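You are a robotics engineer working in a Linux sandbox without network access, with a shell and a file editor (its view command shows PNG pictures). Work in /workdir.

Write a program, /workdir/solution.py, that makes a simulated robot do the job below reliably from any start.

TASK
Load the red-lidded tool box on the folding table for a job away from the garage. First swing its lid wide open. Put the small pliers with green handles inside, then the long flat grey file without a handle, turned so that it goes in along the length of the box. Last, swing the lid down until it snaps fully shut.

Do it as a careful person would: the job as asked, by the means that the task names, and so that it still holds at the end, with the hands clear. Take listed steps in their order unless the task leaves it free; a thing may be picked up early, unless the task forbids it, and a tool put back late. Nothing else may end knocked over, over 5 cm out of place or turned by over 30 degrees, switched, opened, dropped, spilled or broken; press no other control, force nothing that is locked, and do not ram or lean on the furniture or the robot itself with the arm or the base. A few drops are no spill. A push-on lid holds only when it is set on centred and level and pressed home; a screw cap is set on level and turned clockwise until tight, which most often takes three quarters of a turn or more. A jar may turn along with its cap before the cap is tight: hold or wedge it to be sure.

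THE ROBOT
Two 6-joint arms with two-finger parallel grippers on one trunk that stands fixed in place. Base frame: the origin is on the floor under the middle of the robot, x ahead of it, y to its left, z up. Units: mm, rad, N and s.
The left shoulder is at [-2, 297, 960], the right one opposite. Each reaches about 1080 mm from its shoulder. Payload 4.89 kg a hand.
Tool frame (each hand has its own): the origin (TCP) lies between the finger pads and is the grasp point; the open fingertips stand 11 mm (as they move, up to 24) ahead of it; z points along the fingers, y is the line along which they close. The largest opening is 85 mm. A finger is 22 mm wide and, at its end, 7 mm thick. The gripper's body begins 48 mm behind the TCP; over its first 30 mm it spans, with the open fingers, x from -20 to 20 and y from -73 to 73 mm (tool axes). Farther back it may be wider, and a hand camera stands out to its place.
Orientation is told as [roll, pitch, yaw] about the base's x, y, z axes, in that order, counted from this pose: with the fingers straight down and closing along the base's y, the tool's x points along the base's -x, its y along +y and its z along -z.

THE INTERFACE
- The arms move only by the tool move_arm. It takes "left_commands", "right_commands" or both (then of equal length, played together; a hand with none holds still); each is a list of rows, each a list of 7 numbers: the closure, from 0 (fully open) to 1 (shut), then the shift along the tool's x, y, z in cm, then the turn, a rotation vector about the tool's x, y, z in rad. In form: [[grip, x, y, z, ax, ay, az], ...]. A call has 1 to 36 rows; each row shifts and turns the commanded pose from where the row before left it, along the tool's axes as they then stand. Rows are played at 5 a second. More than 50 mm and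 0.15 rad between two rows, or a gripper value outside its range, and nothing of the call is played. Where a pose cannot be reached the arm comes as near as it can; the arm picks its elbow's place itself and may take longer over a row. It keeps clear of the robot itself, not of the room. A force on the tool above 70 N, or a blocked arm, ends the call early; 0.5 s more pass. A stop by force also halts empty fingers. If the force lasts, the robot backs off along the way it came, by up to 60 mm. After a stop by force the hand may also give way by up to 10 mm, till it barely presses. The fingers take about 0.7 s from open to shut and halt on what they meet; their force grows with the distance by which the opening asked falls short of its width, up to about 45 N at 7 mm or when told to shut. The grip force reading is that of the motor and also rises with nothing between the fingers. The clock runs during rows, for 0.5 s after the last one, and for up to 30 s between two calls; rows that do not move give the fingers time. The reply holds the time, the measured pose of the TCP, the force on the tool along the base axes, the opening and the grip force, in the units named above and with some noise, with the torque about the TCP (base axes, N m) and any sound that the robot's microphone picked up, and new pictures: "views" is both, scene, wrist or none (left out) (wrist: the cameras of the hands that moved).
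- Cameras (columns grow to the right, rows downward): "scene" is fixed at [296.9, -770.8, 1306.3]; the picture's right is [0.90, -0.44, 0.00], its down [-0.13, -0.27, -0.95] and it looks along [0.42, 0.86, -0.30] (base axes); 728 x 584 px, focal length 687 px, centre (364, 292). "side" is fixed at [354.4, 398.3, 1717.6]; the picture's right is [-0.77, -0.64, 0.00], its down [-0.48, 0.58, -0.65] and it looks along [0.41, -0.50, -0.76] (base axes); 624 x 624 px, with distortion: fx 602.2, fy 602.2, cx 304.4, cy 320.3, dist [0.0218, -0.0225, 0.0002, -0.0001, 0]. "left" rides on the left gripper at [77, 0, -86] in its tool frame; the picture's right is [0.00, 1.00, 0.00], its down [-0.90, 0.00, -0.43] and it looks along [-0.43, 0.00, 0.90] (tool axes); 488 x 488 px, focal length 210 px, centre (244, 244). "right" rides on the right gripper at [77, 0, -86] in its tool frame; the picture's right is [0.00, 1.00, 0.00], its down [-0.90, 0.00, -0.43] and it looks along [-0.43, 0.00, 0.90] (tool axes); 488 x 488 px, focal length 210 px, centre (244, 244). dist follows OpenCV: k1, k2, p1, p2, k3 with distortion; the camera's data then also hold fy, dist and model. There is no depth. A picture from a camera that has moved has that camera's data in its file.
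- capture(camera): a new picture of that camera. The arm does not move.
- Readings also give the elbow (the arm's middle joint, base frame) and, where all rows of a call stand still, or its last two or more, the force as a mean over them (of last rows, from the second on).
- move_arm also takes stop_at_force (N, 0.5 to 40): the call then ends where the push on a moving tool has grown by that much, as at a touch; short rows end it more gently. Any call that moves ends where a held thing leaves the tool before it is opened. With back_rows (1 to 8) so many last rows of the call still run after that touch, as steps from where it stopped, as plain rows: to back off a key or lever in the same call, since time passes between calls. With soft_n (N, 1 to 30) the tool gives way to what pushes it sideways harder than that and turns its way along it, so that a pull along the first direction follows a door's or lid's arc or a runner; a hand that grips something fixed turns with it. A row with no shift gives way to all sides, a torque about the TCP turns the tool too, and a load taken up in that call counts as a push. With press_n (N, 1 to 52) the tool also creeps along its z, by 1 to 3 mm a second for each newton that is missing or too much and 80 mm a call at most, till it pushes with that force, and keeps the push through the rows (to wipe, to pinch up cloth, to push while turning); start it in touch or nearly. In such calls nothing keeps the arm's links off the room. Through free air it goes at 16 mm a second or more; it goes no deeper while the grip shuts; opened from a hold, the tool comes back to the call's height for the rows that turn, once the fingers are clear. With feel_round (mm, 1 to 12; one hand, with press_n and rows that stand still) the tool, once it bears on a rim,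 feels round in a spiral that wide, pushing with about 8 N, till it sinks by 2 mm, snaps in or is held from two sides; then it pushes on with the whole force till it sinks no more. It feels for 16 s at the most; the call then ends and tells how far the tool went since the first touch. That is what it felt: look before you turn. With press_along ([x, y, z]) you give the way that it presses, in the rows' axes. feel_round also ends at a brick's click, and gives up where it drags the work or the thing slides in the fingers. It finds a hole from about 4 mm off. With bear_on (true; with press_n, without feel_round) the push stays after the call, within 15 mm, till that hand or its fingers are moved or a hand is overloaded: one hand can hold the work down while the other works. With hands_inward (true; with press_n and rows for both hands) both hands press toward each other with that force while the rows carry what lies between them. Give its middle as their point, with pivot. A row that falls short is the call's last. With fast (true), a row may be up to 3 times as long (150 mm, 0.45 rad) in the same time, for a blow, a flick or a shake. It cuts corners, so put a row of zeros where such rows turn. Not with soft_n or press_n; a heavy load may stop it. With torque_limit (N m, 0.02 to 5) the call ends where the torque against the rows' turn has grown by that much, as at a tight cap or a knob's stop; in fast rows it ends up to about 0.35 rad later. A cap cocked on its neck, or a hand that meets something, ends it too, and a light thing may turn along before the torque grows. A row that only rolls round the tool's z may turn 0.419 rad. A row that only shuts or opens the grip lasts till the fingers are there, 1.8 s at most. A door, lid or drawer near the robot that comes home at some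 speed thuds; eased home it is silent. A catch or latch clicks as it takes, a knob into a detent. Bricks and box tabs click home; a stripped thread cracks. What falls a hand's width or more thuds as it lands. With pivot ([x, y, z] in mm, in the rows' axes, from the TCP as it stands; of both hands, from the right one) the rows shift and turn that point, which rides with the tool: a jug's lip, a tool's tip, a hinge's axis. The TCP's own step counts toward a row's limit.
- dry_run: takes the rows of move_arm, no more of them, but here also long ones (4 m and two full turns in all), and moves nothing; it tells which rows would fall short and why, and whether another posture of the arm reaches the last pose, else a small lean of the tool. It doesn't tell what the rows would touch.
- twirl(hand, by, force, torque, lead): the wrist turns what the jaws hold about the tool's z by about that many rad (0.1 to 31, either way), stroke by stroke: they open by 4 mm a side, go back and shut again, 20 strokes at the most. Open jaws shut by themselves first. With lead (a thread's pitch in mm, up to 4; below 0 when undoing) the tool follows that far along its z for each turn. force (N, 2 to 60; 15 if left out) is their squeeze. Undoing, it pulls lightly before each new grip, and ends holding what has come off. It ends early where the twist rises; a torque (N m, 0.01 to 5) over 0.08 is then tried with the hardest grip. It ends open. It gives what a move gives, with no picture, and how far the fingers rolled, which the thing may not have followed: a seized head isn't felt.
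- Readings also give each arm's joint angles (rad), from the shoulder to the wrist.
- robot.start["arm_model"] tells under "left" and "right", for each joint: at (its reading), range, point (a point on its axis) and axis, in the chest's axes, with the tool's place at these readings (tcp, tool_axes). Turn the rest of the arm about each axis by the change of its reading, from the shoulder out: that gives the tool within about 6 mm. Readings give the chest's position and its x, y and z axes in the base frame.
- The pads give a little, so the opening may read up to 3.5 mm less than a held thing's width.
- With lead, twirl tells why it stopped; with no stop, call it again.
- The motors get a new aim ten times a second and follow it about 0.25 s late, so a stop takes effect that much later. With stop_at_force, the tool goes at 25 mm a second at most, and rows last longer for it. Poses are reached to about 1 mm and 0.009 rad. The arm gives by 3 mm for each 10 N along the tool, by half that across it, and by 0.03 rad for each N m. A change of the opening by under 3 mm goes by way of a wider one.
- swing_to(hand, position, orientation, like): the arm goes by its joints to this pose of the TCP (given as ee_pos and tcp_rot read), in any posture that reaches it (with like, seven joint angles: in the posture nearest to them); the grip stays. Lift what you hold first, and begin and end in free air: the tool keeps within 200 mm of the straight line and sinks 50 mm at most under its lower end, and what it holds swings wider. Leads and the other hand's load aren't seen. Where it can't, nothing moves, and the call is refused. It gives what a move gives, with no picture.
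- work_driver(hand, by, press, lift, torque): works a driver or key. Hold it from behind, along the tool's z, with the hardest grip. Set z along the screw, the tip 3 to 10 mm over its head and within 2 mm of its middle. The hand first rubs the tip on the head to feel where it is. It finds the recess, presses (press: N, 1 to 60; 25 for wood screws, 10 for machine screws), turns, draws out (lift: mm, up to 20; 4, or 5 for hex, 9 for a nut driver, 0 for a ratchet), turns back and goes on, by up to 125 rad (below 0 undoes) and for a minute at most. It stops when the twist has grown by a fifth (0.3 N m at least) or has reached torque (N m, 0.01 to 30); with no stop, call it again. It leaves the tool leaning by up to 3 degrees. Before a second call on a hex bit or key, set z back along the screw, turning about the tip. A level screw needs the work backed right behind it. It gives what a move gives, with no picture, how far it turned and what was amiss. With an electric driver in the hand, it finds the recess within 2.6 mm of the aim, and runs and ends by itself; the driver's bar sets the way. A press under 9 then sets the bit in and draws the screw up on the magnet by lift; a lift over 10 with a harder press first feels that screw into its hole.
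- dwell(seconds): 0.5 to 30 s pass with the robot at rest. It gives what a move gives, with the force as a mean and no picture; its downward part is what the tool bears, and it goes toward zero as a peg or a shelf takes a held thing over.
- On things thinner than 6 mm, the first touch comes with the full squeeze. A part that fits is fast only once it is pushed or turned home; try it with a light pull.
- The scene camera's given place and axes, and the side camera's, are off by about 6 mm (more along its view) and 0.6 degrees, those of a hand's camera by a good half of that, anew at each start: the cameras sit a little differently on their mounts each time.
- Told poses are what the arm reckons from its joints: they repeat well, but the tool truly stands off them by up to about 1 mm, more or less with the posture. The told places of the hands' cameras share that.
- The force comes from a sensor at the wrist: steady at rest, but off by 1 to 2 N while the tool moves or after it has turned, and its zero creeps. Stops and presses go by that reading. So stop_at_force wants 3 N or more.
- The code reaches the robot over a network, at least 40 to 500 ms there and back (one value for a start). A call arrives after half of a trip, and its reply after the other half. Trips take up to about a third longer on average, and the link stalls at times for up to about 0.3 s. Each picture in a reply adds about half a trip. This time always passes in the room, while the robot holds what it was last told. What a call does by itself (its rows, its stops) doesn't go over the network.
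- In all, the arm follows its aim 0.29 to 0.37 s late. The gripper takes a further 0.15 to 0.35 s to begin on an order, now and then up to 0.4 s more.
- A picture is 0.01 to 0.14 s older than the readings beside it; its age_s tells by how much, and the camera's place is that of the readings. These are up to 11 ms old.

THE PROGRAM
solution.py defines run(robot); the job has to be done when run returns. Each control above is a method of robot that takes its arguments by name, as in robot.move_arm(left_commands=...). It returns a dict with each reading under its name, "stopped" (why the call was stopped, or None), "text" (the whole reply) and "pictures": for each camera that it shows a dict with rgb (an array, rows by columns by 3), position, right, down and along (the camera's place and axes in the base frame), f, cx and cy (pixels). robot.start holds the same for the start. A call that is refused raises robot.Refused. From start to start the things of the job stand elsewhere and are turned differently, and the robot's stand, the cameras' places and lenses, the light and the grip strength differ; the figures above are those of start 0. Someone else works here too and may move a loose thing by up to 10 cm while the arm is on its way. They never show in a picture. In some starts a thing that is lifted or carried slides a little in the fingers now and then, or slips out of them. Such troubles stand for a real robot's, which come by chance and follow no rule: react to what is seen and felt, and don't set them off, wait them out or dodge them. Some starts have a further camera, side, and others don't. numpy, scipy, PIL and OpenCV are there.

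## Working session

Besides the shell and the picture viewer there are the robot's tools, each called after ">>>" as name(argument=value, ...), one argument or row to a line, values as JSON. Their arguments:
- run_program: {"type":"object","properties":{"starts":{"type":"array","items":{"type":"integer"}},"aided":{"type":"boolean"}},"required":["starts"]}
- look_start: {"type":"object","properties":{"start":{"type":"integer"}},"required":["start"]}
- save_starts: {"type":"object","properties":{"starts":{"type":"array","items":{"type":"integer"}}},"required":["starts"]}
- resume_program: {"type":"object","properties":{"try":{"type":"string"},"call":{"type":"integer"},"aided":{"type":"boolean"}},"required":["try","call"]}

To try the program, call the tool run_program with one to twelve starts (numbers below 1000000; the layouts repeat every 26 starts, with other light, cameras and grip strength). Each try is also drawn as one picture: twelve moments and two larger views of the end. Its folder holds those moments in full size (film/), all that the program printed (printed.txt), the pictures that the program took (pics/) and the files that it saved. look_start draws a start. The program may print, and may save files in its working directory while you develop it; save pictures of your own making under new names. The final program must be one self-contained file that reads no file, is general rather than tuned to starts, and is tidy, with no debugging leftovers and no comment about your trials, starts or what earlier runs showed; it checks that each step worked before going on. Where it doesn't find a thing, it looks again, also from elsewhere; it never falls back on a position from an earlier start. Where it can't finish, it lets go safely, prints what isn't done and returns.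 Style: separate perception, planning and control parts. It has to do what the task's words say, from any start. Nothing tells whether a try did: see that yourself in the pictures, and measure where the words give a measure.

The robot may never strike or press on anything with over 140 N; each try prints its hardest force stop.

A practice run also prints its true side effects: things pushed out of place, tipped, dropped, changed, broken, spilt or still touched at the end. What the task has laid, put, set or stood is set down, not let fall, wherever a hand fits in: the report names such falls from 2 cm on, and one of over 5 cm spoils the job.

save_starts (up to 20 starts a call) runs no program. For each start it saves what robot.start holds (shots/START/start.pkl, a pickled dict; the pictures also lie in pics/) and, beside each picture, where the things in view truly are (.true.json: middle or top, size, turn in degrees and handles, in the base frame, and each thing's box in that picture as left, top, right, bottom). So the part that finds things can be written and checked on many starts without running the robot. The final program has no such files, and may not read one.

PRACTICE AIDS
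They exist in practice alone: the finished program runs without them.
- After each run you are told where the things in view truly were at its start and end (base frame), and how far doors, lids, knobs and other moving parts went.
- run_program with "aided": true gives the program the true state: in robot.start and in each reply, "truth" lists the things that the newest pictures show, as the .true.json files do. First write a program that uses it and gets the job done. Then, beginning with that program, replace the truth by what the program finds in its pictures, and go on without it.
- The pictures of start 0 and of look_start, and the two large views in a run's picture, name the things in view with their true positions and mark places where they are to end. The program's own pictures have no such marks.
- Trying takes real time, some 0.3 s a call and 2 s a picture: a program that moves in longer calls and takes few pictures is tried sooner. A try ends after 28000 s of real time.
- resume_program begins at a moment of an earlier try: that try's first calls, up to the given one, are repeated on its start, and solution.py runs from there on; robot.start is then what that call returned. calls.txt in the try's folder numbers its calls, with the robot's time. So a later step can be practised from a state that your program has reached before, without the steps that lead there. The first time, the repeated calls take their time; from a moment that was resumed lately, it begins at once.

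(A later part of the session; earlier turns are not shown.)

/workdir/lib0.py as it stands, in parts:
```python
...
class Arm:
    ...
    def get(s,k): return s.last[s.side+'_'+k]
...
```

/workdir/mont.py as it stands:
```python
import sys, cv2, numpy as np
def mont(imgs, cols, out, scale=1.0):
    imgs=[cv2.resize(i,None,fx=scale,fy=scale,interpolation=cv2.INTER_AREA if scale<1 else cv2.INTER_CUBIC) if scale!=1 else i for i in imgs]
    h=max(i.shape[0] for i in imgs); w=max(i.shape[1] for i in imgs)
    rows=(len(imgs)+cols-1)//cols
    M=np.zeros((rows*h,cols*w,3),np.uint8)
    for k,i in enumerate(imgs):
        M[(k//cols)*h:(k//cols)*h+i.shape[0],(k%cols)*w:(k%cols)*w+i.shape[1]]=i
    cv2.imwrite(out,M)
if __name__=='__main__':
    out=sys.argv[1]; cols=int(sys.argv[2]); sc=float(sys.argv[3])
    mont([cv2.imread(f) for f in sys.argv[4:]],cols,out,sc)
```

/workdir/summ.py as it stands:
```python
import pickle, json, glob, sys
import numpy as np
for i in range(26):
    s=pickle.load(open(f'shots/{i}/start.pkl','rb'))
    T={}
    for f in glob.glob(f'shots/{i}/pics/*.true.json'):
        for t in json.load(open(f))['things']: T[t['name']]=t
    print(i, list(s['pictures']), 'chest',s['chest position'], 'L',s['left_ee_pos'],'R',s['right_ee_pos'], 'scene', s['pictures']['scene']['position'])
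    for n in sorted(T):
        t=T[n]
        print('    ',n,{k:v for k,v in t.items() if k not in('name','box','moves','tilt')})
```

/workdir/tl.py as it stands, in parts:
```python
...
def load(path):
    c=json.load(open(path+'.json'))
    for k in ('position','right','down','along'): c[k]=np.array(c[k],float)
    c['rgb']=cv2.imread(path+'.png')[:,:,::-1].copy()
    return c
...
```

```bash
cd /workdir && python3 summ.py | head -60; python3 -c "
import pickle
s=pickle.load(open('shots/0/start.pkl','rb'))
print(s.keys()); print(s['arm_model']); print({k:{a:(b if a!='rgb' else b.shape) for a,b in v.items()} for k,v in s['pictures'].items()})
"; cat runs/009_start1/log.txt
```

```text
0 ['scene', 'right', 'left', 'side'] chest [-0.1, -0.0, 960.0] L [371.5, 111.5, 1301.4] R [444.2, -165.1, 1214.2] scene [ 296.9 -770.8 1306.3]
     flat file {'centre': [625.0, 55.0, 742.0], 'size': [253.0, 25.0, 4.0], 'yaw': -95.0, 'foot_top_z': [740.0, 744.0]}
     small pliers {'centre': [722.0, 163.0, 746.0], 'size': [136.0, 33.0, 12.0], 'yaw': 113.0, 'foot_top_z': [740.0, 752.0]}
     tool box {'centre': [825.0, -102.0, 802.0], 'size': [400.0, 208.0, 123.0], 'yaw': -90.0, 'foot_top_z': [740.0, 864.0]}
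     tool box lid {'centre': [823.0, -102.0, 907.0], 'handles': [[717.0, -102.0, 870.0]], 'axis': [0.0, 1.0, 0.0], 'pivot': [931.0, -102.0, 865.0], 'now': -0.0, 'shut_open': [0.0, 105.0]}
1 ['scene', 'right', 'left', 'side'] chest [0.1, 0.2, 960.1] L [359.9, 144.5, 1267.8] R [335.0, -195.4, 1310.8] scene [  31.2 -656.6 1202.9]
     flat file {'centre': [596.0, 42.0, 742.0], 'size': [253.0, 25.0, 4.0], 'yaw': -90.0, 'foot_top_z': [740.0, 744.0]}
     small pliers {'centre': [672.0, 163.0, 746.0], 'size': [136.0, 33.0, 12.0], 'yaw': 113.0, 'foot_top_z': [740.0, 752.0]}
     tool box {'centre': [775.0, -103.0, 802.0], 'size': [400.0, 208.0, 123.0], 'yaw': -90.0, 'foot_top_z': [740.0, 864.0]}
     tool box lid {'centre': [773.0, -103.0, 907.0], 'handles': [[667.0, -103.0, 870.0]], 'axis': [0.0, 1.0, 0.0], 'pivot': [880.0, -102.0, 865.0], 'now': -0.0, 'shut_open': [0.0, 105.0]}
2 ['scene', 'right', 'left', 'side'] chest [-0.0, 0.0, 959.9] L [431.0, 198.9, 1254.7] R [546.6, -256.6, 1208.8] scene [ 551.7 -828.5 1364.7]
     flat file {'centre': [574.0, 73.0, 742.0], 'size': [253.0, 25.0, 4.0], 'yaw': -92.0, 'foot_top_z': [740.0, 744.0]}
     small pliers {'centre': [672.0, 163.0, 746.0], 'size': [136.0, 33.0, 12.0], 'yaw': 113.0, 'foot_top_z': [740.0, 752.0]}
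     tool box {'centre': [775.0, -103.0, 802.0], 'size': [400.0, 208.0, 123.0], 'yaw': -90.0, 'foot_top_z': [740.0, 864.0]}
     tool box lid {'centre': [773.0, -103.0, 907.0], 'handles': [[667.0, -103.0, 870.0]], 'axis': [0.0, 1.0, 0.0], 'pivot': [880.0, -102.0, 865.0], 'now': -0.0, 'shut_open': [0.0, 105.0]}
3 ['scene', 'right', 'left', 'side'] chest [-0.1, 0.0, 960.3] L [348.0, 171.8, 1309.9] R [416.9, -225.9, 1268.4] scene [  72.5 -584.  1325.1]
     flat file {'centre': [592.0, -38.0, 742.0], 'size': [253.0, 25.0, 4.0], 'yaw': -81.0, 'foot_top_z': [740.0, 744.0]}
     small pliers {'centre': [672.0, 213.0, 746.0], 'size': [136.0, 33.0, 12.0], 'yaw': 113.0, 'foot_top_z': [740.0, 752.0]}
     tool box {'centre': [775.0, -53.0, 802.0], 'size': [400.0, 208.0, 123.0], 'yaw': -90.0, 'foot_top_z': [740.0, 864.0]}
     tool box lid {'centre': [773.0, -53.0, 907.0], 'handles': [[667.0, -53.0, 870.0]], 'axis': [0.0, 1.0, 0.0], 'pivot': [880.0, -52.0, 865.0], 'now': -0.0, 'shut_open': [0.0, 105.0]}
4 ['scene', 'right', 'left', 'side'] chest [-0.1, -0.1, 960.0] L [370.9, 114.7, 1303.5] R [518.7, -212.6, 1214.1] scene [  83.1 -600.6 1348.3]
     flat file {'centre': [642.0, 80.0, 742.0], 'size': [253.0, 25.0, 4.0], 'yaw': -86.0, 'foot_top_z': [740.0, 744.0]}
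     small pliers {'centre': [722.0, 163.0, 746.0], 'size': [136.0, 33.0, 12.0], 'yaw': 113.0, 'foot_top_z': [740.0, 752.0]}
     tool box {'centre': [825.0, -103.0, 802.0], 'size': [400.0, 208.0, 123.0], 'yaw': -90.0, 'foot_top_z': [740.0, 864.0]}
     tool box lid {'centre': [823.0, -103.0, 907.0], 'handles': [[717.0, -103.0, 870.0]], 'axis': [0.0, 1.0, 0.0], 'pivot': [930.0, -102.0, 865.0], 'now': -0.0, 'shut_open': [0.0, 105.0]}
5 ['scene', 'right', 'left', 'side'] chest [-0.1, -0.0, 960.1] L [441.9, 172.5, 1254.9] R [360.4, -143.9, 1316.7] scene [ 362.7  823.7 1233.4]
     flat file {'centre': [674.0, -1.0, 742.0], 'size': [253.0, 25.0, 4.0], 'yaw': -96.0, 'foot_top_z': [740.0, 744.0]}
     small pliers {'centre': [722.0, 213.0, 746.0], 'size': [136.0, 33.0, 12.0], 'yaw': 113.0, 'foot_top_z': [740.0, 752.0]}
     tool box {'centre': [825.0, -52.0, 802.0], 'size': [400.0, 208.0, 123.0], 'yaw': -90.0, 'foot_top_z': [740.0, 864.0]}
     tool box lid {'centre': [823.0, -52.0, 907.0], 'handles': [[717.0, -52.0, 870.0]], 'axis': [0.0, 1.0, 0.0], 'pivot': [931.0, -52.0, 865.0], 'now': -0.0, 'shut_open': [0.0, 105.0]}
6 ['scene', 'right', 'left', 'side'] chest [0.2, 0.0, 959.9] L [502.1, 249.3, 1235.2] R [366.7, -127.3, 1276.6] scene [  41.6 -942.8 1438.8]
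     flat file {'centre': [622.0, -17.0, 742.0], 'size': [253.0, 25.0, 4.0], 'yaw': -94.0, 'foot_top_z': [740.0, 744.0]}
     small pliers {'centre': [672.0, 213.0, 746.0], 'size': [136.0, 33.0, 12.0], 'yaw': 113.0, 'foot_top_z': [740.0, 752.0]}
     tool box {'centre': [775.0, -53.0, 802.0], 'size': [400.0, 208.0, 123.0], 'yaw': -90.0, 'foot_top_z': [740.0, 864.0]}
     tool box lid {'centre': [773.0, -53.0, 907.0], 'handles': [[667.0, -53.0, 870.0]], 'axis': [0.0, 1.0, 0.0], 'pivot': [880.0, -52.0, 865.0], 'now': -0.0, 'shut_open': [0.0, 105.0]}
7 ['scene', 'right', 'left', 'side'] chest [-0.0, 0.2, 960.0] L [402.8, 250.0, 1276.0] R [371.3, -114.0, 1312.2] scene [  76.3 -589.8 1213.3]
     flat file {'centre': [601.0, 253.0, 742.0], 'size': [253.0, 25.0, 4.0], 'yaw': -91.0, 'foot_top_z': [740.0, 744.0]}
     small pliers {'centre': [672.0, 213.0, 746.0], 'size': [136.0, 33.0, 12.0], 'yaw': 113.0, 'foot_top_z': [740.0, 752.0]}
     tool box {'centre': [775.0, -53.0, 802.0], 'size': [400.0, 208.0, 123.0], 'yaw': -90.0, 'foot_top_z': [740.0, 864.0]}
     tool box lid {'centre': [773.0, -53.0, 907.0], 'handles': [[667.0, -53.0, 870.0]], 'axis': [0.0, 1.0, 0.0], 'pivot': [880.0, -52.0, 865.0], 'now': -0.0, 'shut_open': [0.0, 105.0]}
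8 ['scene', 'right', 'left', 'side'] chest [0.1, 0.0, 960.0] L [378.3, 85.7, 1246.4] R [323.2, -216.0, 1312.7] scene [ -31.3 -640.2 1195.5]
     flat file {'centre': [582.0, 61.0, 742.0], 'size': [253.0, 25.0, 4.0], 'yaw': -86.0, 'foot_top_z': [740.0, 744.0]}
     small pliers {'centre': [672.0, 113.0, 746.0], 'size': [136.0, 33.0, 12.0], 'yaw': 113.0, 'foot_top_z': [740.0, 752.0]}
     tool box {'centre': [775.0, -153.0, 802.0], 'size': [400.0, 208.0, 123.0], 'yaw': -90.0, 'foot_top_z': [740.0, 864.0]}
     tool box lid {'centre': [773.0, -153.0, 907.0], 'handles': [[667.0, -153.0, 870.0]], 'axis': [0.0, 1.0, 0.0], 'pivot': [880.0, -152.0, 865.0], 'now': -0.0, 'shut_open': [0.0, 105.0]}
9 ['scene', 'right', 'left', 'side'] chest [-0.1, -0.1, 960.0] L [350.1, 165.9, 1286.4] R [506.4, -240.4, 1210.1] scene [ 341.5  767.8 1193.2]
     flat file {'centre': [589.0, 94.0, 742.0], 'size': [253.0, 25.0, 4.0], 'yaw': -88.0, 'foot_top_z': [740.0, 744.0]}
     small pliers {'centre': [672.0, 163.0, 746.0], 'size': [136.0, 33.0, 12.0], 'yaw': 113.0, 'foot_top_z': [740.0, 752.0]}
     tool box {'centre': [775.0, -103.0, 802.0], 'size': [400.0, 208.0, 123.0], 'yaw': -90.0, 'foot_top_z': [740.0, 864.0]}
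     tool box lid {'centre': [773.0, -103.0, 907.0], 'handles': [[667.0, -103.0, 870.0]], 'axis': [0.0, 1.0, 0.0], 'pivot': [880.0, -102.0, 865.0], 'now': -0.0, 'shut_open': [0.0, 105.0]}
10 ['scene', 'right', 'left', 'side'] chest [0.0, -0.1, 959.9] L [456.9, 126.6, 1215.4] R [514.1, -224.3, 1214.2] scene [ 239.  -742.8 1237.7]
     flat file {'centre': [642.0, 13.0, 742.0], 'size': [253.0, 25.0, 4.0], 'yaw': -94.0, 'foot_top_z': [740.0, 744.0]}
     small pliers {'centre': [722.0, 163.0, 746.0], 'size': [136.0, 33.0, 12.0], 'yaw': 113.0, 'foot_top_z': [740.0, 752.0]}
     tool box {'centre': [825.0, -103.0, 802.0], 'size': [400.0, 208.0, 123.0], 'yaw': -90.0, 'foot_top_z': [740.0, 864.0]}
     tool box lid {'centre': [823.0, -103.0, 907.0], 'handles': [[717.0, -103.0, 870.0]], 'axis': [0.0, 1.0, 0.0], 'pivot': [930.0, -102.0, 865.0], 'now': -0.0, 'shut_open': [0.0, 105.0]}
11 ['scene', 'right', 'left', 'side'] chest [-0.1, 0.0, 960.0] L [519.2, 211.4, 1214.2] R [489.3, -273.3, 1229.0] scene [ 251.9 -721.5 1373. ]
     flat file {'centre': [596.0, -44.0, 742.0], 'size': [253.0, 25.0, 4.0], 'yaw': -105.0, 'foot_top_z': [740.0, 744.0]}
     small pliers {'centre': [672.0, 163.0, 746.0], 'size': [136.0, 33.0, 12.0], 'yaw': 113.0, 'foot_top_z': [740.0, 752.0]}
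     tool box {'centre': [775.0, -103.0, 802.0], 'size': [400.0, 208.0, 123.0], 'yaw': -90.0, 'foot_top_z': [740.0, 864.0]}
     tool box lid {'centre': [773.0, -103.0, 907.0], 'handles': [[667.0, -103.0, 870.0]], 'axis': [0.0, 1.0, 0.0], 'pivot': [880.0, -102.0, 865.0], 'now': -0.0, 'shut_open': [0.0, 105.0]}
dict_keys(['stopped', 'text', 'clock', 'left_ee_pos', 'left_tcp_rot', 'left_force', 'left_torque', 'left_opening', 'left_grasp_force', 'left_joint angles', 'left_elbow', 'right_ee_pos', 'right_tcp_rot', 'right_force', 'right_torque', 'right_opening', 'right_grasp_force', 'right_joint angles', 'right_elbow', 'chest position', 'chest axes', 'pictures', 'arm_model'])
{'left': {'at': [0.46932, -0.09442, 0.0, 1.2439, 1.1486, 1.57027, 0.47002], 'range': [[-2.96706, 2.96706], [-1.65806, 1.95477], [0.0, 0.0], [0.03491, 2.86234], [-1.15192, 4.76475], [-2.96706, 2.96706], [-3.05433, 3.05433]], 'point': [[60.0, 420.0, 0.0], [-2.4, 296.9, 0.0], [-2.4, 296.9, 0.0], [21.1, 431.9, 423.1], [340.1, 270.1, 583.5], [282.7, 156.8, 583.5], [371.7, 111.6, 483.4]], 'axis': [[0.0, 0.0, -1.0], [0.4523, 0.8919, 0.0], [0.0, 0.0, 0.0], [0.4523, 0.8919, 0.0], [-0.4523, -0.8919, 0.0], [0.8919, -0.4523, -0.0007], [0.0009, 0.0002, 1.0]], 'slides': [False, False, False, False, False, False, False], 'tcp': [371.6, 111.6, 341.4], 'tool_axes': [[-1.0, -0.0007, 0.0009], [-0.0007, 1.0, -0.0002], [-0.0009, -0.0002, -1.0]]}, 'right': {'at': [0.29164, -0.10228, 0.0, 1.48423, 1.38021, 1.57219, 0.29025], 'range': [[-2.96706, 2.96706], [-1.65806, 1.95477], [0.0, 0.0], [0.03491, 2.86234], [-1.15192, 4.76475], [-2.96706, 2.96706], [-3.05433, 3.05433]], 'point': [[60.0, -420.0, 0.0], [20.3, -287.8, 0.0], [20.3, -287.8, 0.0], [16.5, -425.8, 422.8], [385.2, -315.1, 496.4], [348.7, -193.4, 496.4], [444.4, -164.9,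 396.2]], 'axis': [[0.0, 0.0, 1.0], [-0.2875, 0.9578, 0.0], [0.0, 0.0, 0.0], [-0.2875, 0.9578, 0.0], [0.2875, -0.9578, 0.0], [-0.9578, -0.2875, 0.0017], [-0.0012, -0.0018, -1.0]], 'slides': [False, False, False, False, False, False, False], 'tcp': [444.2, -165.1, 254.2], 'tool_axes': [[-1.0, -0.0013, 0.0012], [-0.0013, 1.0, -0.0018], [-0.0012, -0.0018, -1.0]]}}
{'scene': {'position': array([ 296.9, -770.8, 1306.3]), 'right': array([ 0.8983, -0.4395,  0.    ]), 'down': array([-0.1324, -0.2707, -0.9535]), 'along': array([ 0.419 ,  0.8565, -0.3014]), 'f': 687.1, 'cx': 364.0, 'cy': 292.0, 'age_s': 0.051, 'rgb': (584, 728, 3)}, 'right': {'position': array([ 367.5, -165.4, 1300.6]), 'right': array([-0.0021,  1.    , -0.0011]), 'down': array([0.9035, 0.0023, 0.4285]), 'along': array([ 4.285e-01, -1.000e-04, -9.035e-01]), 'f': 209.8, 'cx': 244.0, 'cy': 244.0, 'age_s': 0.024, 'rgb': (488, 488, 3)}, 'left': {'position': array([ 295. ,  111.5, 1388.4]), 'right': array([-1.3e-03,  1.0e+00,  9.0e-04]), 'down': array([9.035e-01, 8.000e-04, 4.287e-01]), 'along': array([ 0.4287,  0.0013, -0.9035]), 'f': 209.8, 'cx': 244.0, 'cy': 244.0, 'age_s': 0.044, 'rgb': (488, 488, 3)}, 'side': {'position': array([ 354.4,  398.3, 1717.6]), 'right': array([-0.7721, -0.6356,  0.    ]), 'down': array([-0.4814,  0.5847, -0.653 ]), 'along': array([ 0.415 , -0.5041, -0.7574]), 'f': 602.2, 'cx': 304.4, 'cy': 320.3, 'fy': 602.2, 'dist': array([ 0.0218, -0.0225,  0.0002, -0.0001,  0.    ]), 'model': 'radial', 'age_s': 0.018, 'rgb': (624, 624, 3)}}
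 t=2.2 p=[379.9, 379.6, 1249.9] e=[-0.1 -0.4 -0.1] [-5.  0. -2.] F=[0.3, -0.2, 0.4] o=85.2 g=0.0  
calR t=5.1 p=[624.8, -102.5, 1139.6] e=[-0.2  0.5 -0.4] [ 0. -0. -2.] F=[-0.3, 0.3, -0.2] o=85.2 g=0.0  
calR t=8.5 p=[645.0, -23.3, 1069.2] e=[-0.  -0.3 -0.8] [-3. -1. -3.] F=[2.6, 1.1, -0.6] o=85.2 g=0.0  
calR t=13.9 p=[645.5, -163.1, 1069.6] e=[ 0.5 -0.1 -0.4] [ 2. -5. -4.] F=[-1.4, -0.4, 0.9] o=85.2 g=0.1  
calR t=17.7 p=[574.4, -103.1, 990.4] e=[-0.6 -0.1  0.4] [ 1. -2. -3.] F=[1.1, 0.3, 0.8] o=85.2 g=0.0  
pre t=20.6 p=[581.5, -101.9, 877.8] e=[-0.1  0.1 -0.3] [0. 2. 4.] F=[1.7, 1.1, 0.9] o=85.2 g=0.1  
at t=23.0 p=[651.8, -101.8, 877.7] e=[ 0.2  0.2 -0.4] [0. 2. 1.] F=[2.0, 0.5, 1.6] o=85.2 g=0.0  
pinch t=25.3 p=[651.7, -101.8, 877.8] e=[ 0.1  0.2 -0.3] [0. 2. 4.] F=[0.7, 0.1, 0.5] o=70.0 g=40.8  
102 t=32.4 p=[925.2, -101.1, 1088.9] e=[ 0.   0.9 -0.1] [-1. -3. -1.] F=[1.3, 1.0, -3.9] o=70.0 g=40.5  
      -> 102.1 [881.0, -102.0, 865.0] (-90.0, 0)
release t=34.9 p=[925.3, -101.1, 1088.9] e=[ 0.1  0.9 -0.1] [-1. -3. -1.] F=[1.3, 0.6, 0.4] o=85.2 g=0.0  
away t=36.4 p=[880.6, -101.6, 1128.4] e=[ 0.   0.4 -0.7] [-1. -3. -1.] F=[1.7, 0.6, -0.2] o=85.2 g=0.0  
      -> 105.0 [881.0, -103.0, 865.0] (-90.0, 0)
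open t=38.9 p=[624.9, -103.0, 1139.3] e=[-0.1 -0.  -0.7] [ 0. -1.  5.] F=[1.5, 0.4, 0.8] o=85.2 g=0.1  
empty t=41.5 p=[714.8, -103.1, 1039.9] e=[-0.2 -0.1 -0.1] [-3. -4.  4.] F=[0.6, 0.0, 0.6] o=85.2 g=0.0  
 t=45.3 p=[379.6, -379.5, 1250.0] e=[-0.4  0.5 -0. ] [2. 0. 3.] F=[-0.4, -0.1, -0.5] o=85.2 g=0.1  
calL t=48.4 p=[631.9, 162.6, 1039.4] e=[-0.1 -0.4 -0.6] [ 0.  2. -2.] F=[0.5, -0.1, 1.0] o=85.2 g=0.0  
calL t=52.0 p=[652.8, 222.1, 979.9] e=[ 0.8 -0.9 -0.1] [ 1.  4. -1.] F=[2.8, -0.2, 0.4] o=85.2 g=0.1  
calL t=57.5 p=[692.5, 162.3, 980.2] e=[ 0.5 -0.7  0.2] [-0.  3. -4.] F=[-1.9, 0.2, 0.2] o=85.2 g=0.0  
calL t=60.9 p=[612.8, 203.1, 940.1] e=[0.8 0.1 0.1] [ 0. -2.  2.] F=[0.7, -1.5, -0.4] o=85.2 g=0.0  
      -> small pliers [672.0, 163.0, 746.0] 113.0 0 [740.0, 752.0] 
over t=64.7 p=[653.8, 181.5, 860.0] e=[ 0.8 -0.6 -0. ] [-1.  2. -4.] F=[3.1, 0.4, -0.1] o=22.0 g=0.0  
over2 t=66.7 p=[653.5, 181.2, 785.2] e=[ 0.5 -0.9  0.2] [-1.  2. -2.] F=[3.1, -0.2, 0.5] o=22.0 g=0.0  
      -> small pliers [672.0, 163.0, 746.0] 113.0 0 [740.0, 752.0] 
touch t=69.5 p=[653.8, 181.2, 764.0] e=[ 0.8 -0.9  6. ] [-1.  2. -2.] F=[-0.6, -0.6, 1.4] o=22.0 g=0.2 stopped in row 9 (left hand): the force on the tool changed by as much 
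      -> small pliers [673.0, 163.0, 746.0] 113.0 0 [740.0, 752.0] 
z 764.0
up t=70.9 p=[652.8, 181.8, 765.2] e=[-0.2 -0.3 -0.3] [-1.  2. -2.] F=[-0.2, -0.4, -0.1] o=22.0 g=0.0  
grip t=73.4 p=[652.2, 182.3, 765.2] e=[-0.8  0.2 -0.3] [ 0. -0. -2.] F=[-0.3, -1.0, -0.3] o=12.4 g=41.1  
      -> small pliers [671.0, 162.0, 746.0] 111.0 0 [740.0, 752.0] 
      -> small pliers handle [682.0, 178.0, 746.0] None None None -1.5
lift t=75.4 p=[652.6, 182.2, 795.4] e=[-0.4  0.1 -0.1] [ 1.  3. -2.] F=[-0.2, -0.1, -2.3] o=12.4 g=40.9  
      -> small pliers [672.0, 162.0, 776.0] 112.0 0 [770.0, 782.0] 
      -> small pliers handle [683.0, 178.0, 776.0] None None None -1.5
lift t=77.8 p=[652.7, 182.3, 935.3] e=[-0.3  0.2 -0.2] [ 1.  3. -2.] F=[-0.1, 0.0, -2.6] o=12.4 g=41.1  
      -> small pliers [672.0, 162.0, 916.0] 112.0 0 [910.0, 922.0] 
      -> small pliers handle [683.0, 178.0, 916.0] None None None -1.5
carry t=81.0 p=[784.8, -12.9, 935.1] e=[-0.2  0.1 -0.4] [-2. -1.  6.] F=[0.8, 0.2, -1.5] o=12.4 g=41.0  
      -> small pliers [794.0, -39.0, 916.0] 89.0 0 [910.0, 922.0] 
      -> small pliers handle [811.0, -29.0, 916.0] None None None -1.5
lower t=83.8 p=[784.8, -12.6, 790.1] e=[-0.2  0.4 -0.4] [-2. -1.  6.] F=[0.8, -0.3, -1.7] o=12.4 g=40.8  
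      -> small pliers [795.0, -39.0, 771.0] 89.0 0 [765.0, 777.0] 
      -> small pliers handle [811.0, -29.0, 771.0] None None None -1.5
touch t=86.6 p=[785.0, -12.6, 770.0] e=[-0.   0.4  9.5] [ 0. -3.  6.] F=[0.3, -0.5, 1.4] o=12.4 g=40.6 stopped in row 10 (left hand): the force on the tool changed by as muc 
      -> small pliers [795.0, -39.0, 751.0] 89.0 0 [745.0, 757.0] 
      -> small pliers handle [811.0, -29.0, 751.0] None None None -1.4
grip t=89.0 p=[785.0, -12.6, 770.1] e=[0.  0.  0.1] [0. 0. 0.] F=[-0.4, -0.9, 0.0] o=20.8 g=0.1  
      -> small pliers [795.0, -39.0, 751.0] 89.0 0 [745.0, 757.0] 
      -> small pliers handle [811.0, -29.0, 751.0] None None None -1.4
up t=91.7 p=[785.4, -13.4, 935.3] e=[ 0.4 -0.4 -0.2] [ 5.  2. -3.] F=[-0.4, 0.2, -0.8] o=20.8 g=0.1  
      -> small pliers [795.0, -39.0, 751.0] 89.0 0 [745.0, 757.0] 
      -> small pliers handle [811.0, -29.0, 751.0] None None None -1.4
 t=96.1 p=[382.2, 381.3, 1250.2] e=[2.2 1.3 0.2] [-4. -2. -5.] F=[-3.4, 0.4, 0.2] o=20.8 g=0.0  
file t=100.0 p=[564.2, 43.2, 999.4] e=[-1.8  1.2 -0.6] [-0.  2.  5.] F=[0.4, 0.4, 0.5] o=85.2 g=0.0  
      -> flat file [596.0, 42.0, 742.0] -90.0 0 [740.0, 744.0] 
over t=104.4 p=[594.2, 57.8, 910.3] e=[-1.8  1.8  0.3] [-0.  5.  5.] F=[2.7, 1.0, -0.4] o=37.6 g=0.1  
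over2 t=107.0 p=[593.9, 57.6, 785.0] e=[-2.1  1.6  0. ] [-0.  5.  5.] F=[2.4, 1.0, -0.7] o=37.6 g=0.0  
      -> flat file [596.0, 42.0, 742.0] -90.0 0 [740.0, 744.0] 
touch t=109.9 p=[594.1, 57.7, 762.7] e=[-1.9  1.7  4.7] [-0.  3.  5.] F=[0.3, 0.5, 1.6] o=37.6 g=0.1 stopped in row 9 (right hand): the force on the tool changed by as muc 
      -> flat file [596.0, 42.0, 742.0] -90.0 0 [740.0, 744.0] 
up t=111.3 p=[596.4, 55.6, 763.6] e=[ 0.4 -0.4 -0.6] [-0.  5.  5.] F=[0.9, 0.4, -0.3] o=37.6 g=0.0  
grip t=113.9 p=[596.3, 55.7, 763.8] e=[ 0.3 -0.3 -0.4] [ 2. -9.  3.] F=[0.9, 0.8, -0.1] o=24.8 g=40.6  
      -> flat file [597.0, 42.0, 742.0] -90.0 0 [740.0, 744.0] 
lift t=115.9 p=[595.7, 55.4, 793.9] e=[-0.3 -0.6 -0.3] [ 2. -7.  5.] F=[1.0, 0.3, -2.9] o=24.4 g=40.5  
      -> flat file [596.0, 42.0, 772.0] -90.0 0 [770.0, 775.0] 
lift t=118.3 p=[595.7, 55.4, 924.7] e=[-0.3 -0.6  0.5] [ 2. -7.  5.] F=[0.4, 0.8, -2.7] o=24.4 g=40.9  
      -> flat file [596.0, 42.0, 903.0] -90.0 0 [901.0, 905.0] 
carry t=121.5 p=[754.5, -127.8, 924.5] e=[-0.5  0.2  0.3] [ 2. -9.  5.] F=[0.6, 0.5, -2.7] o=24.4 g=40.9  
      -> flat file [755.0, -142.0, 903.0] -90.0 0 [900.0, 905.0] 
lower t=124.2 p=[754.9, -128.3, 789.3] e=[-0.1 -0.3  0.1] [ 2. -9.  5.] F=[0.4, 0.7, -1.9] o=24.4 g=40.8  
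      -> flat file [755.0, -142.0, 768.0] -90.0 0 [765.0, 770.0] 
touch t=127.2 p=[755.0, -128.4, 768.7] e=[ 0.  -0.4  9.5] [ 3. -7.  5.] F=[-0.1, -0.3, -1.4] o=24.4 g=41.0 stopped in row 10 (right hand): the force on the tool changed by as mu 
      -> flat file [755.0, -142.0, 747.0] -90.0 0 [745.0, 749.0] 
grip t=129.4 p=[755.1, -128.3, 768.5] e=[ 0.1  0.1 -0.2] [-5.  4.  0.] F=[0.7, -0.5, -0.2] o=34.0 g=0.1  
      -> flat file [755.0, -142.0, 747.0] -90.0 0 [744.0, 749.0] 
up t=132.0 p=[755.5, -127.6, 933.1] e=[ 0.5  0.4 -1.1] [-2.  3. -6.] F=[-0.7, -0.4, -0.3] o=34.0 g=0.1  
      -> flat file [755.0, -142.0, 747.0] -90.0 0 [744.0, 749.0] 
      -> small pliers [795.0, -39.0, 751.0] 89.0 0 [745.0, 757.0] 
      -> tool box [775.0, -103.0, 802.0] -90.0 0 [740.0, 864.0] 
check t=136.4 p=[716.5, -102.2, 1039.3] e=[ 1.5  0.8 -0.7] [-2. -0.  2.] F=[-2.7, -0.9, 0.1] o=85.2 g=0.0  Exception ignored on flushing sys.stdout:
BrokenPipeError: [Errno 32] Broken pipe
```

```bash
cd /workdir && python3 mont.py v/a.png 4 0.55 $(for i in 0 1 2 3 4 5 6 7 8 9 10 11; do echo shots/$i/pics/000_scene.png; done)
```

```text
(no output)
```

View /workdir/v/a.png

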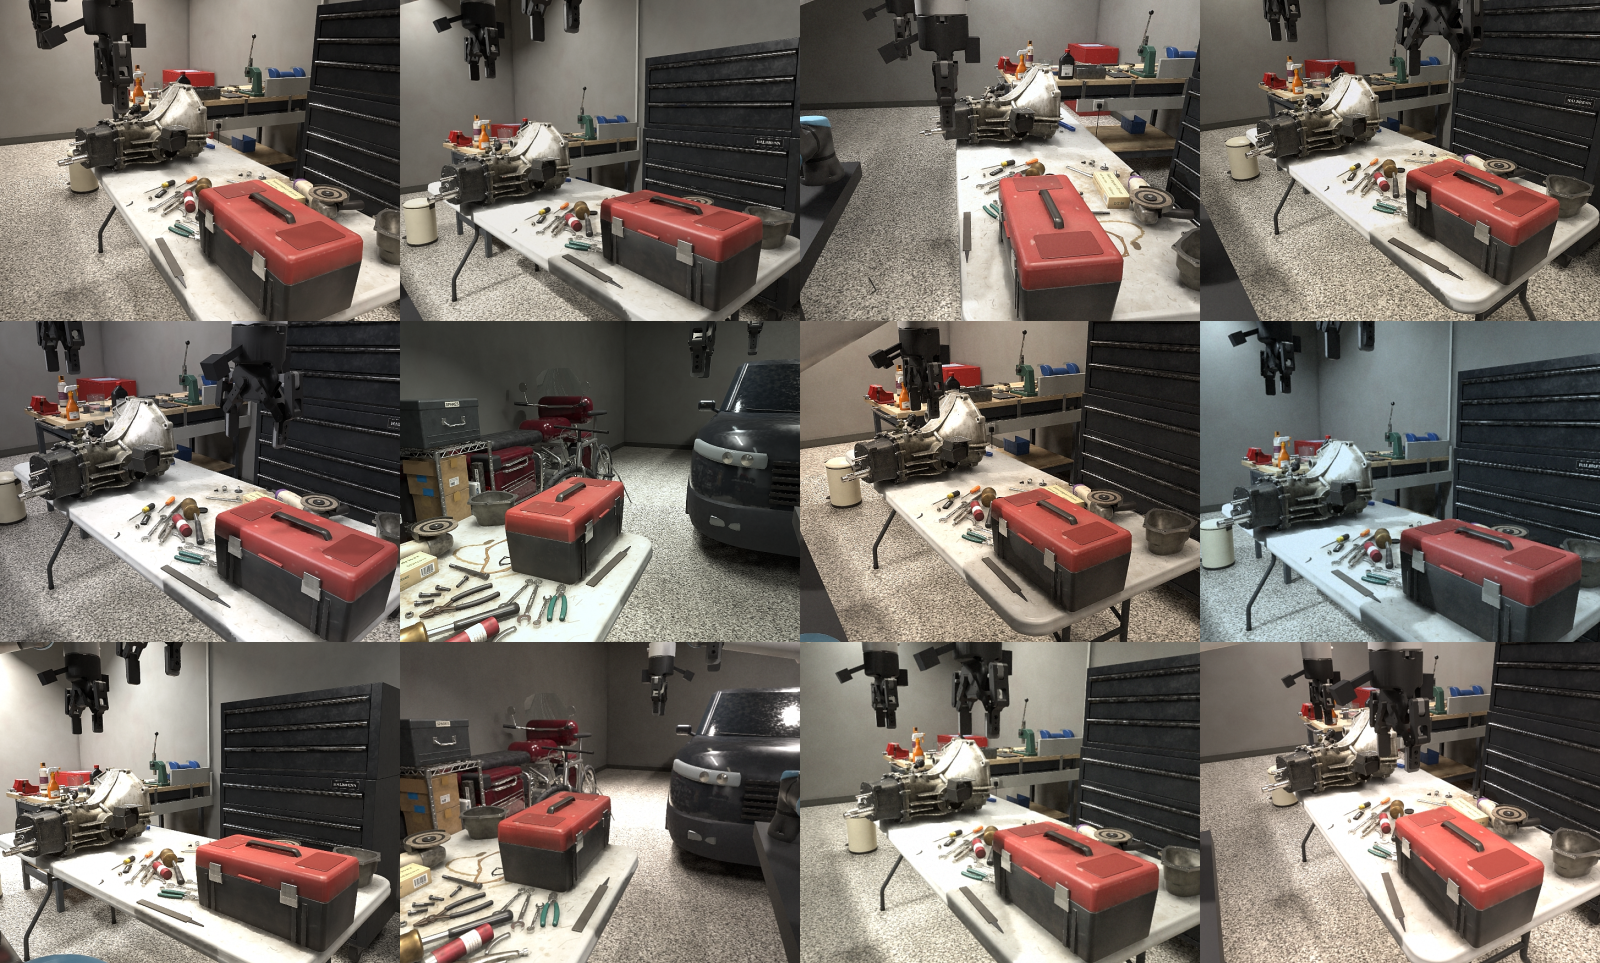

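```bash
cd /workdir && cat > lg.py <<'E'
import pickle, numpy as np, cv2
from mont import mont
RUNS=['008_start5']+['009_start%d'%i for i in (1,2,3,4,6,7,9,11)]
def log(run): return pickle.load(open(f'/workdir/runs/{run}/log.pkl','rb'))
def tr(e,name):
    t=e.get('truth')
    if not t: return None
    if isinstance(t,dict): t=t['things']
    for x in t:
        if x['name']==name: return x
def lab(im,s):
    im=np.ascontiguousarray(im[:,:,::-1]); cv2.putText(im,s,(4,14),0,0.5,(0,255,255),1); return im
E
python3 -c "
from lg import *
L=log('009_start1')
ims=[]
for e in L:
    for k,p in e['pictures'].items(): ims.append(lab(p['rgb'],e['tag']+' '+k))
print(len(ims),[ (e['tag'],list(e['pictures'])) for e in L])
mont(ims[:12],4,'v/a.png',0.9); mont(ims[12:],5,'v/b.png',0.75)
"
```

```text
33 [('calR', ['right']), ('calR', ['right']), ('calR', ['right']), ('calR', ['right']), ('pre', ['right']), ('at', []), ('pinch', ['right']), ('102', ['right']), ('release', []), ('away', ['right']), ('open', ['right']), ('empty', ['right']), ('calL', ['left']), ('calL', ['left']), ('calL', ['left']), ('calL', ['left']), ('over', ['left']), ('over2', ['left']), ('touch', ['left']), ('up', []), ('lift', ['left']), ('lift', ['left']), ('carry', ['left']), ('lower', []), ('touch', ['left']), ('up', ['left']), ('file', ['right']), ('over', ['right']), ('over2', ['right']), ('touch', ['right']), ('up', []), ('lift', ['right']), ('lift', ['right']), ('carry', ['right']), ('lower', ['right']), ('touch', ['right']), ('up', ['right']), ('check', ['right'])]
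```

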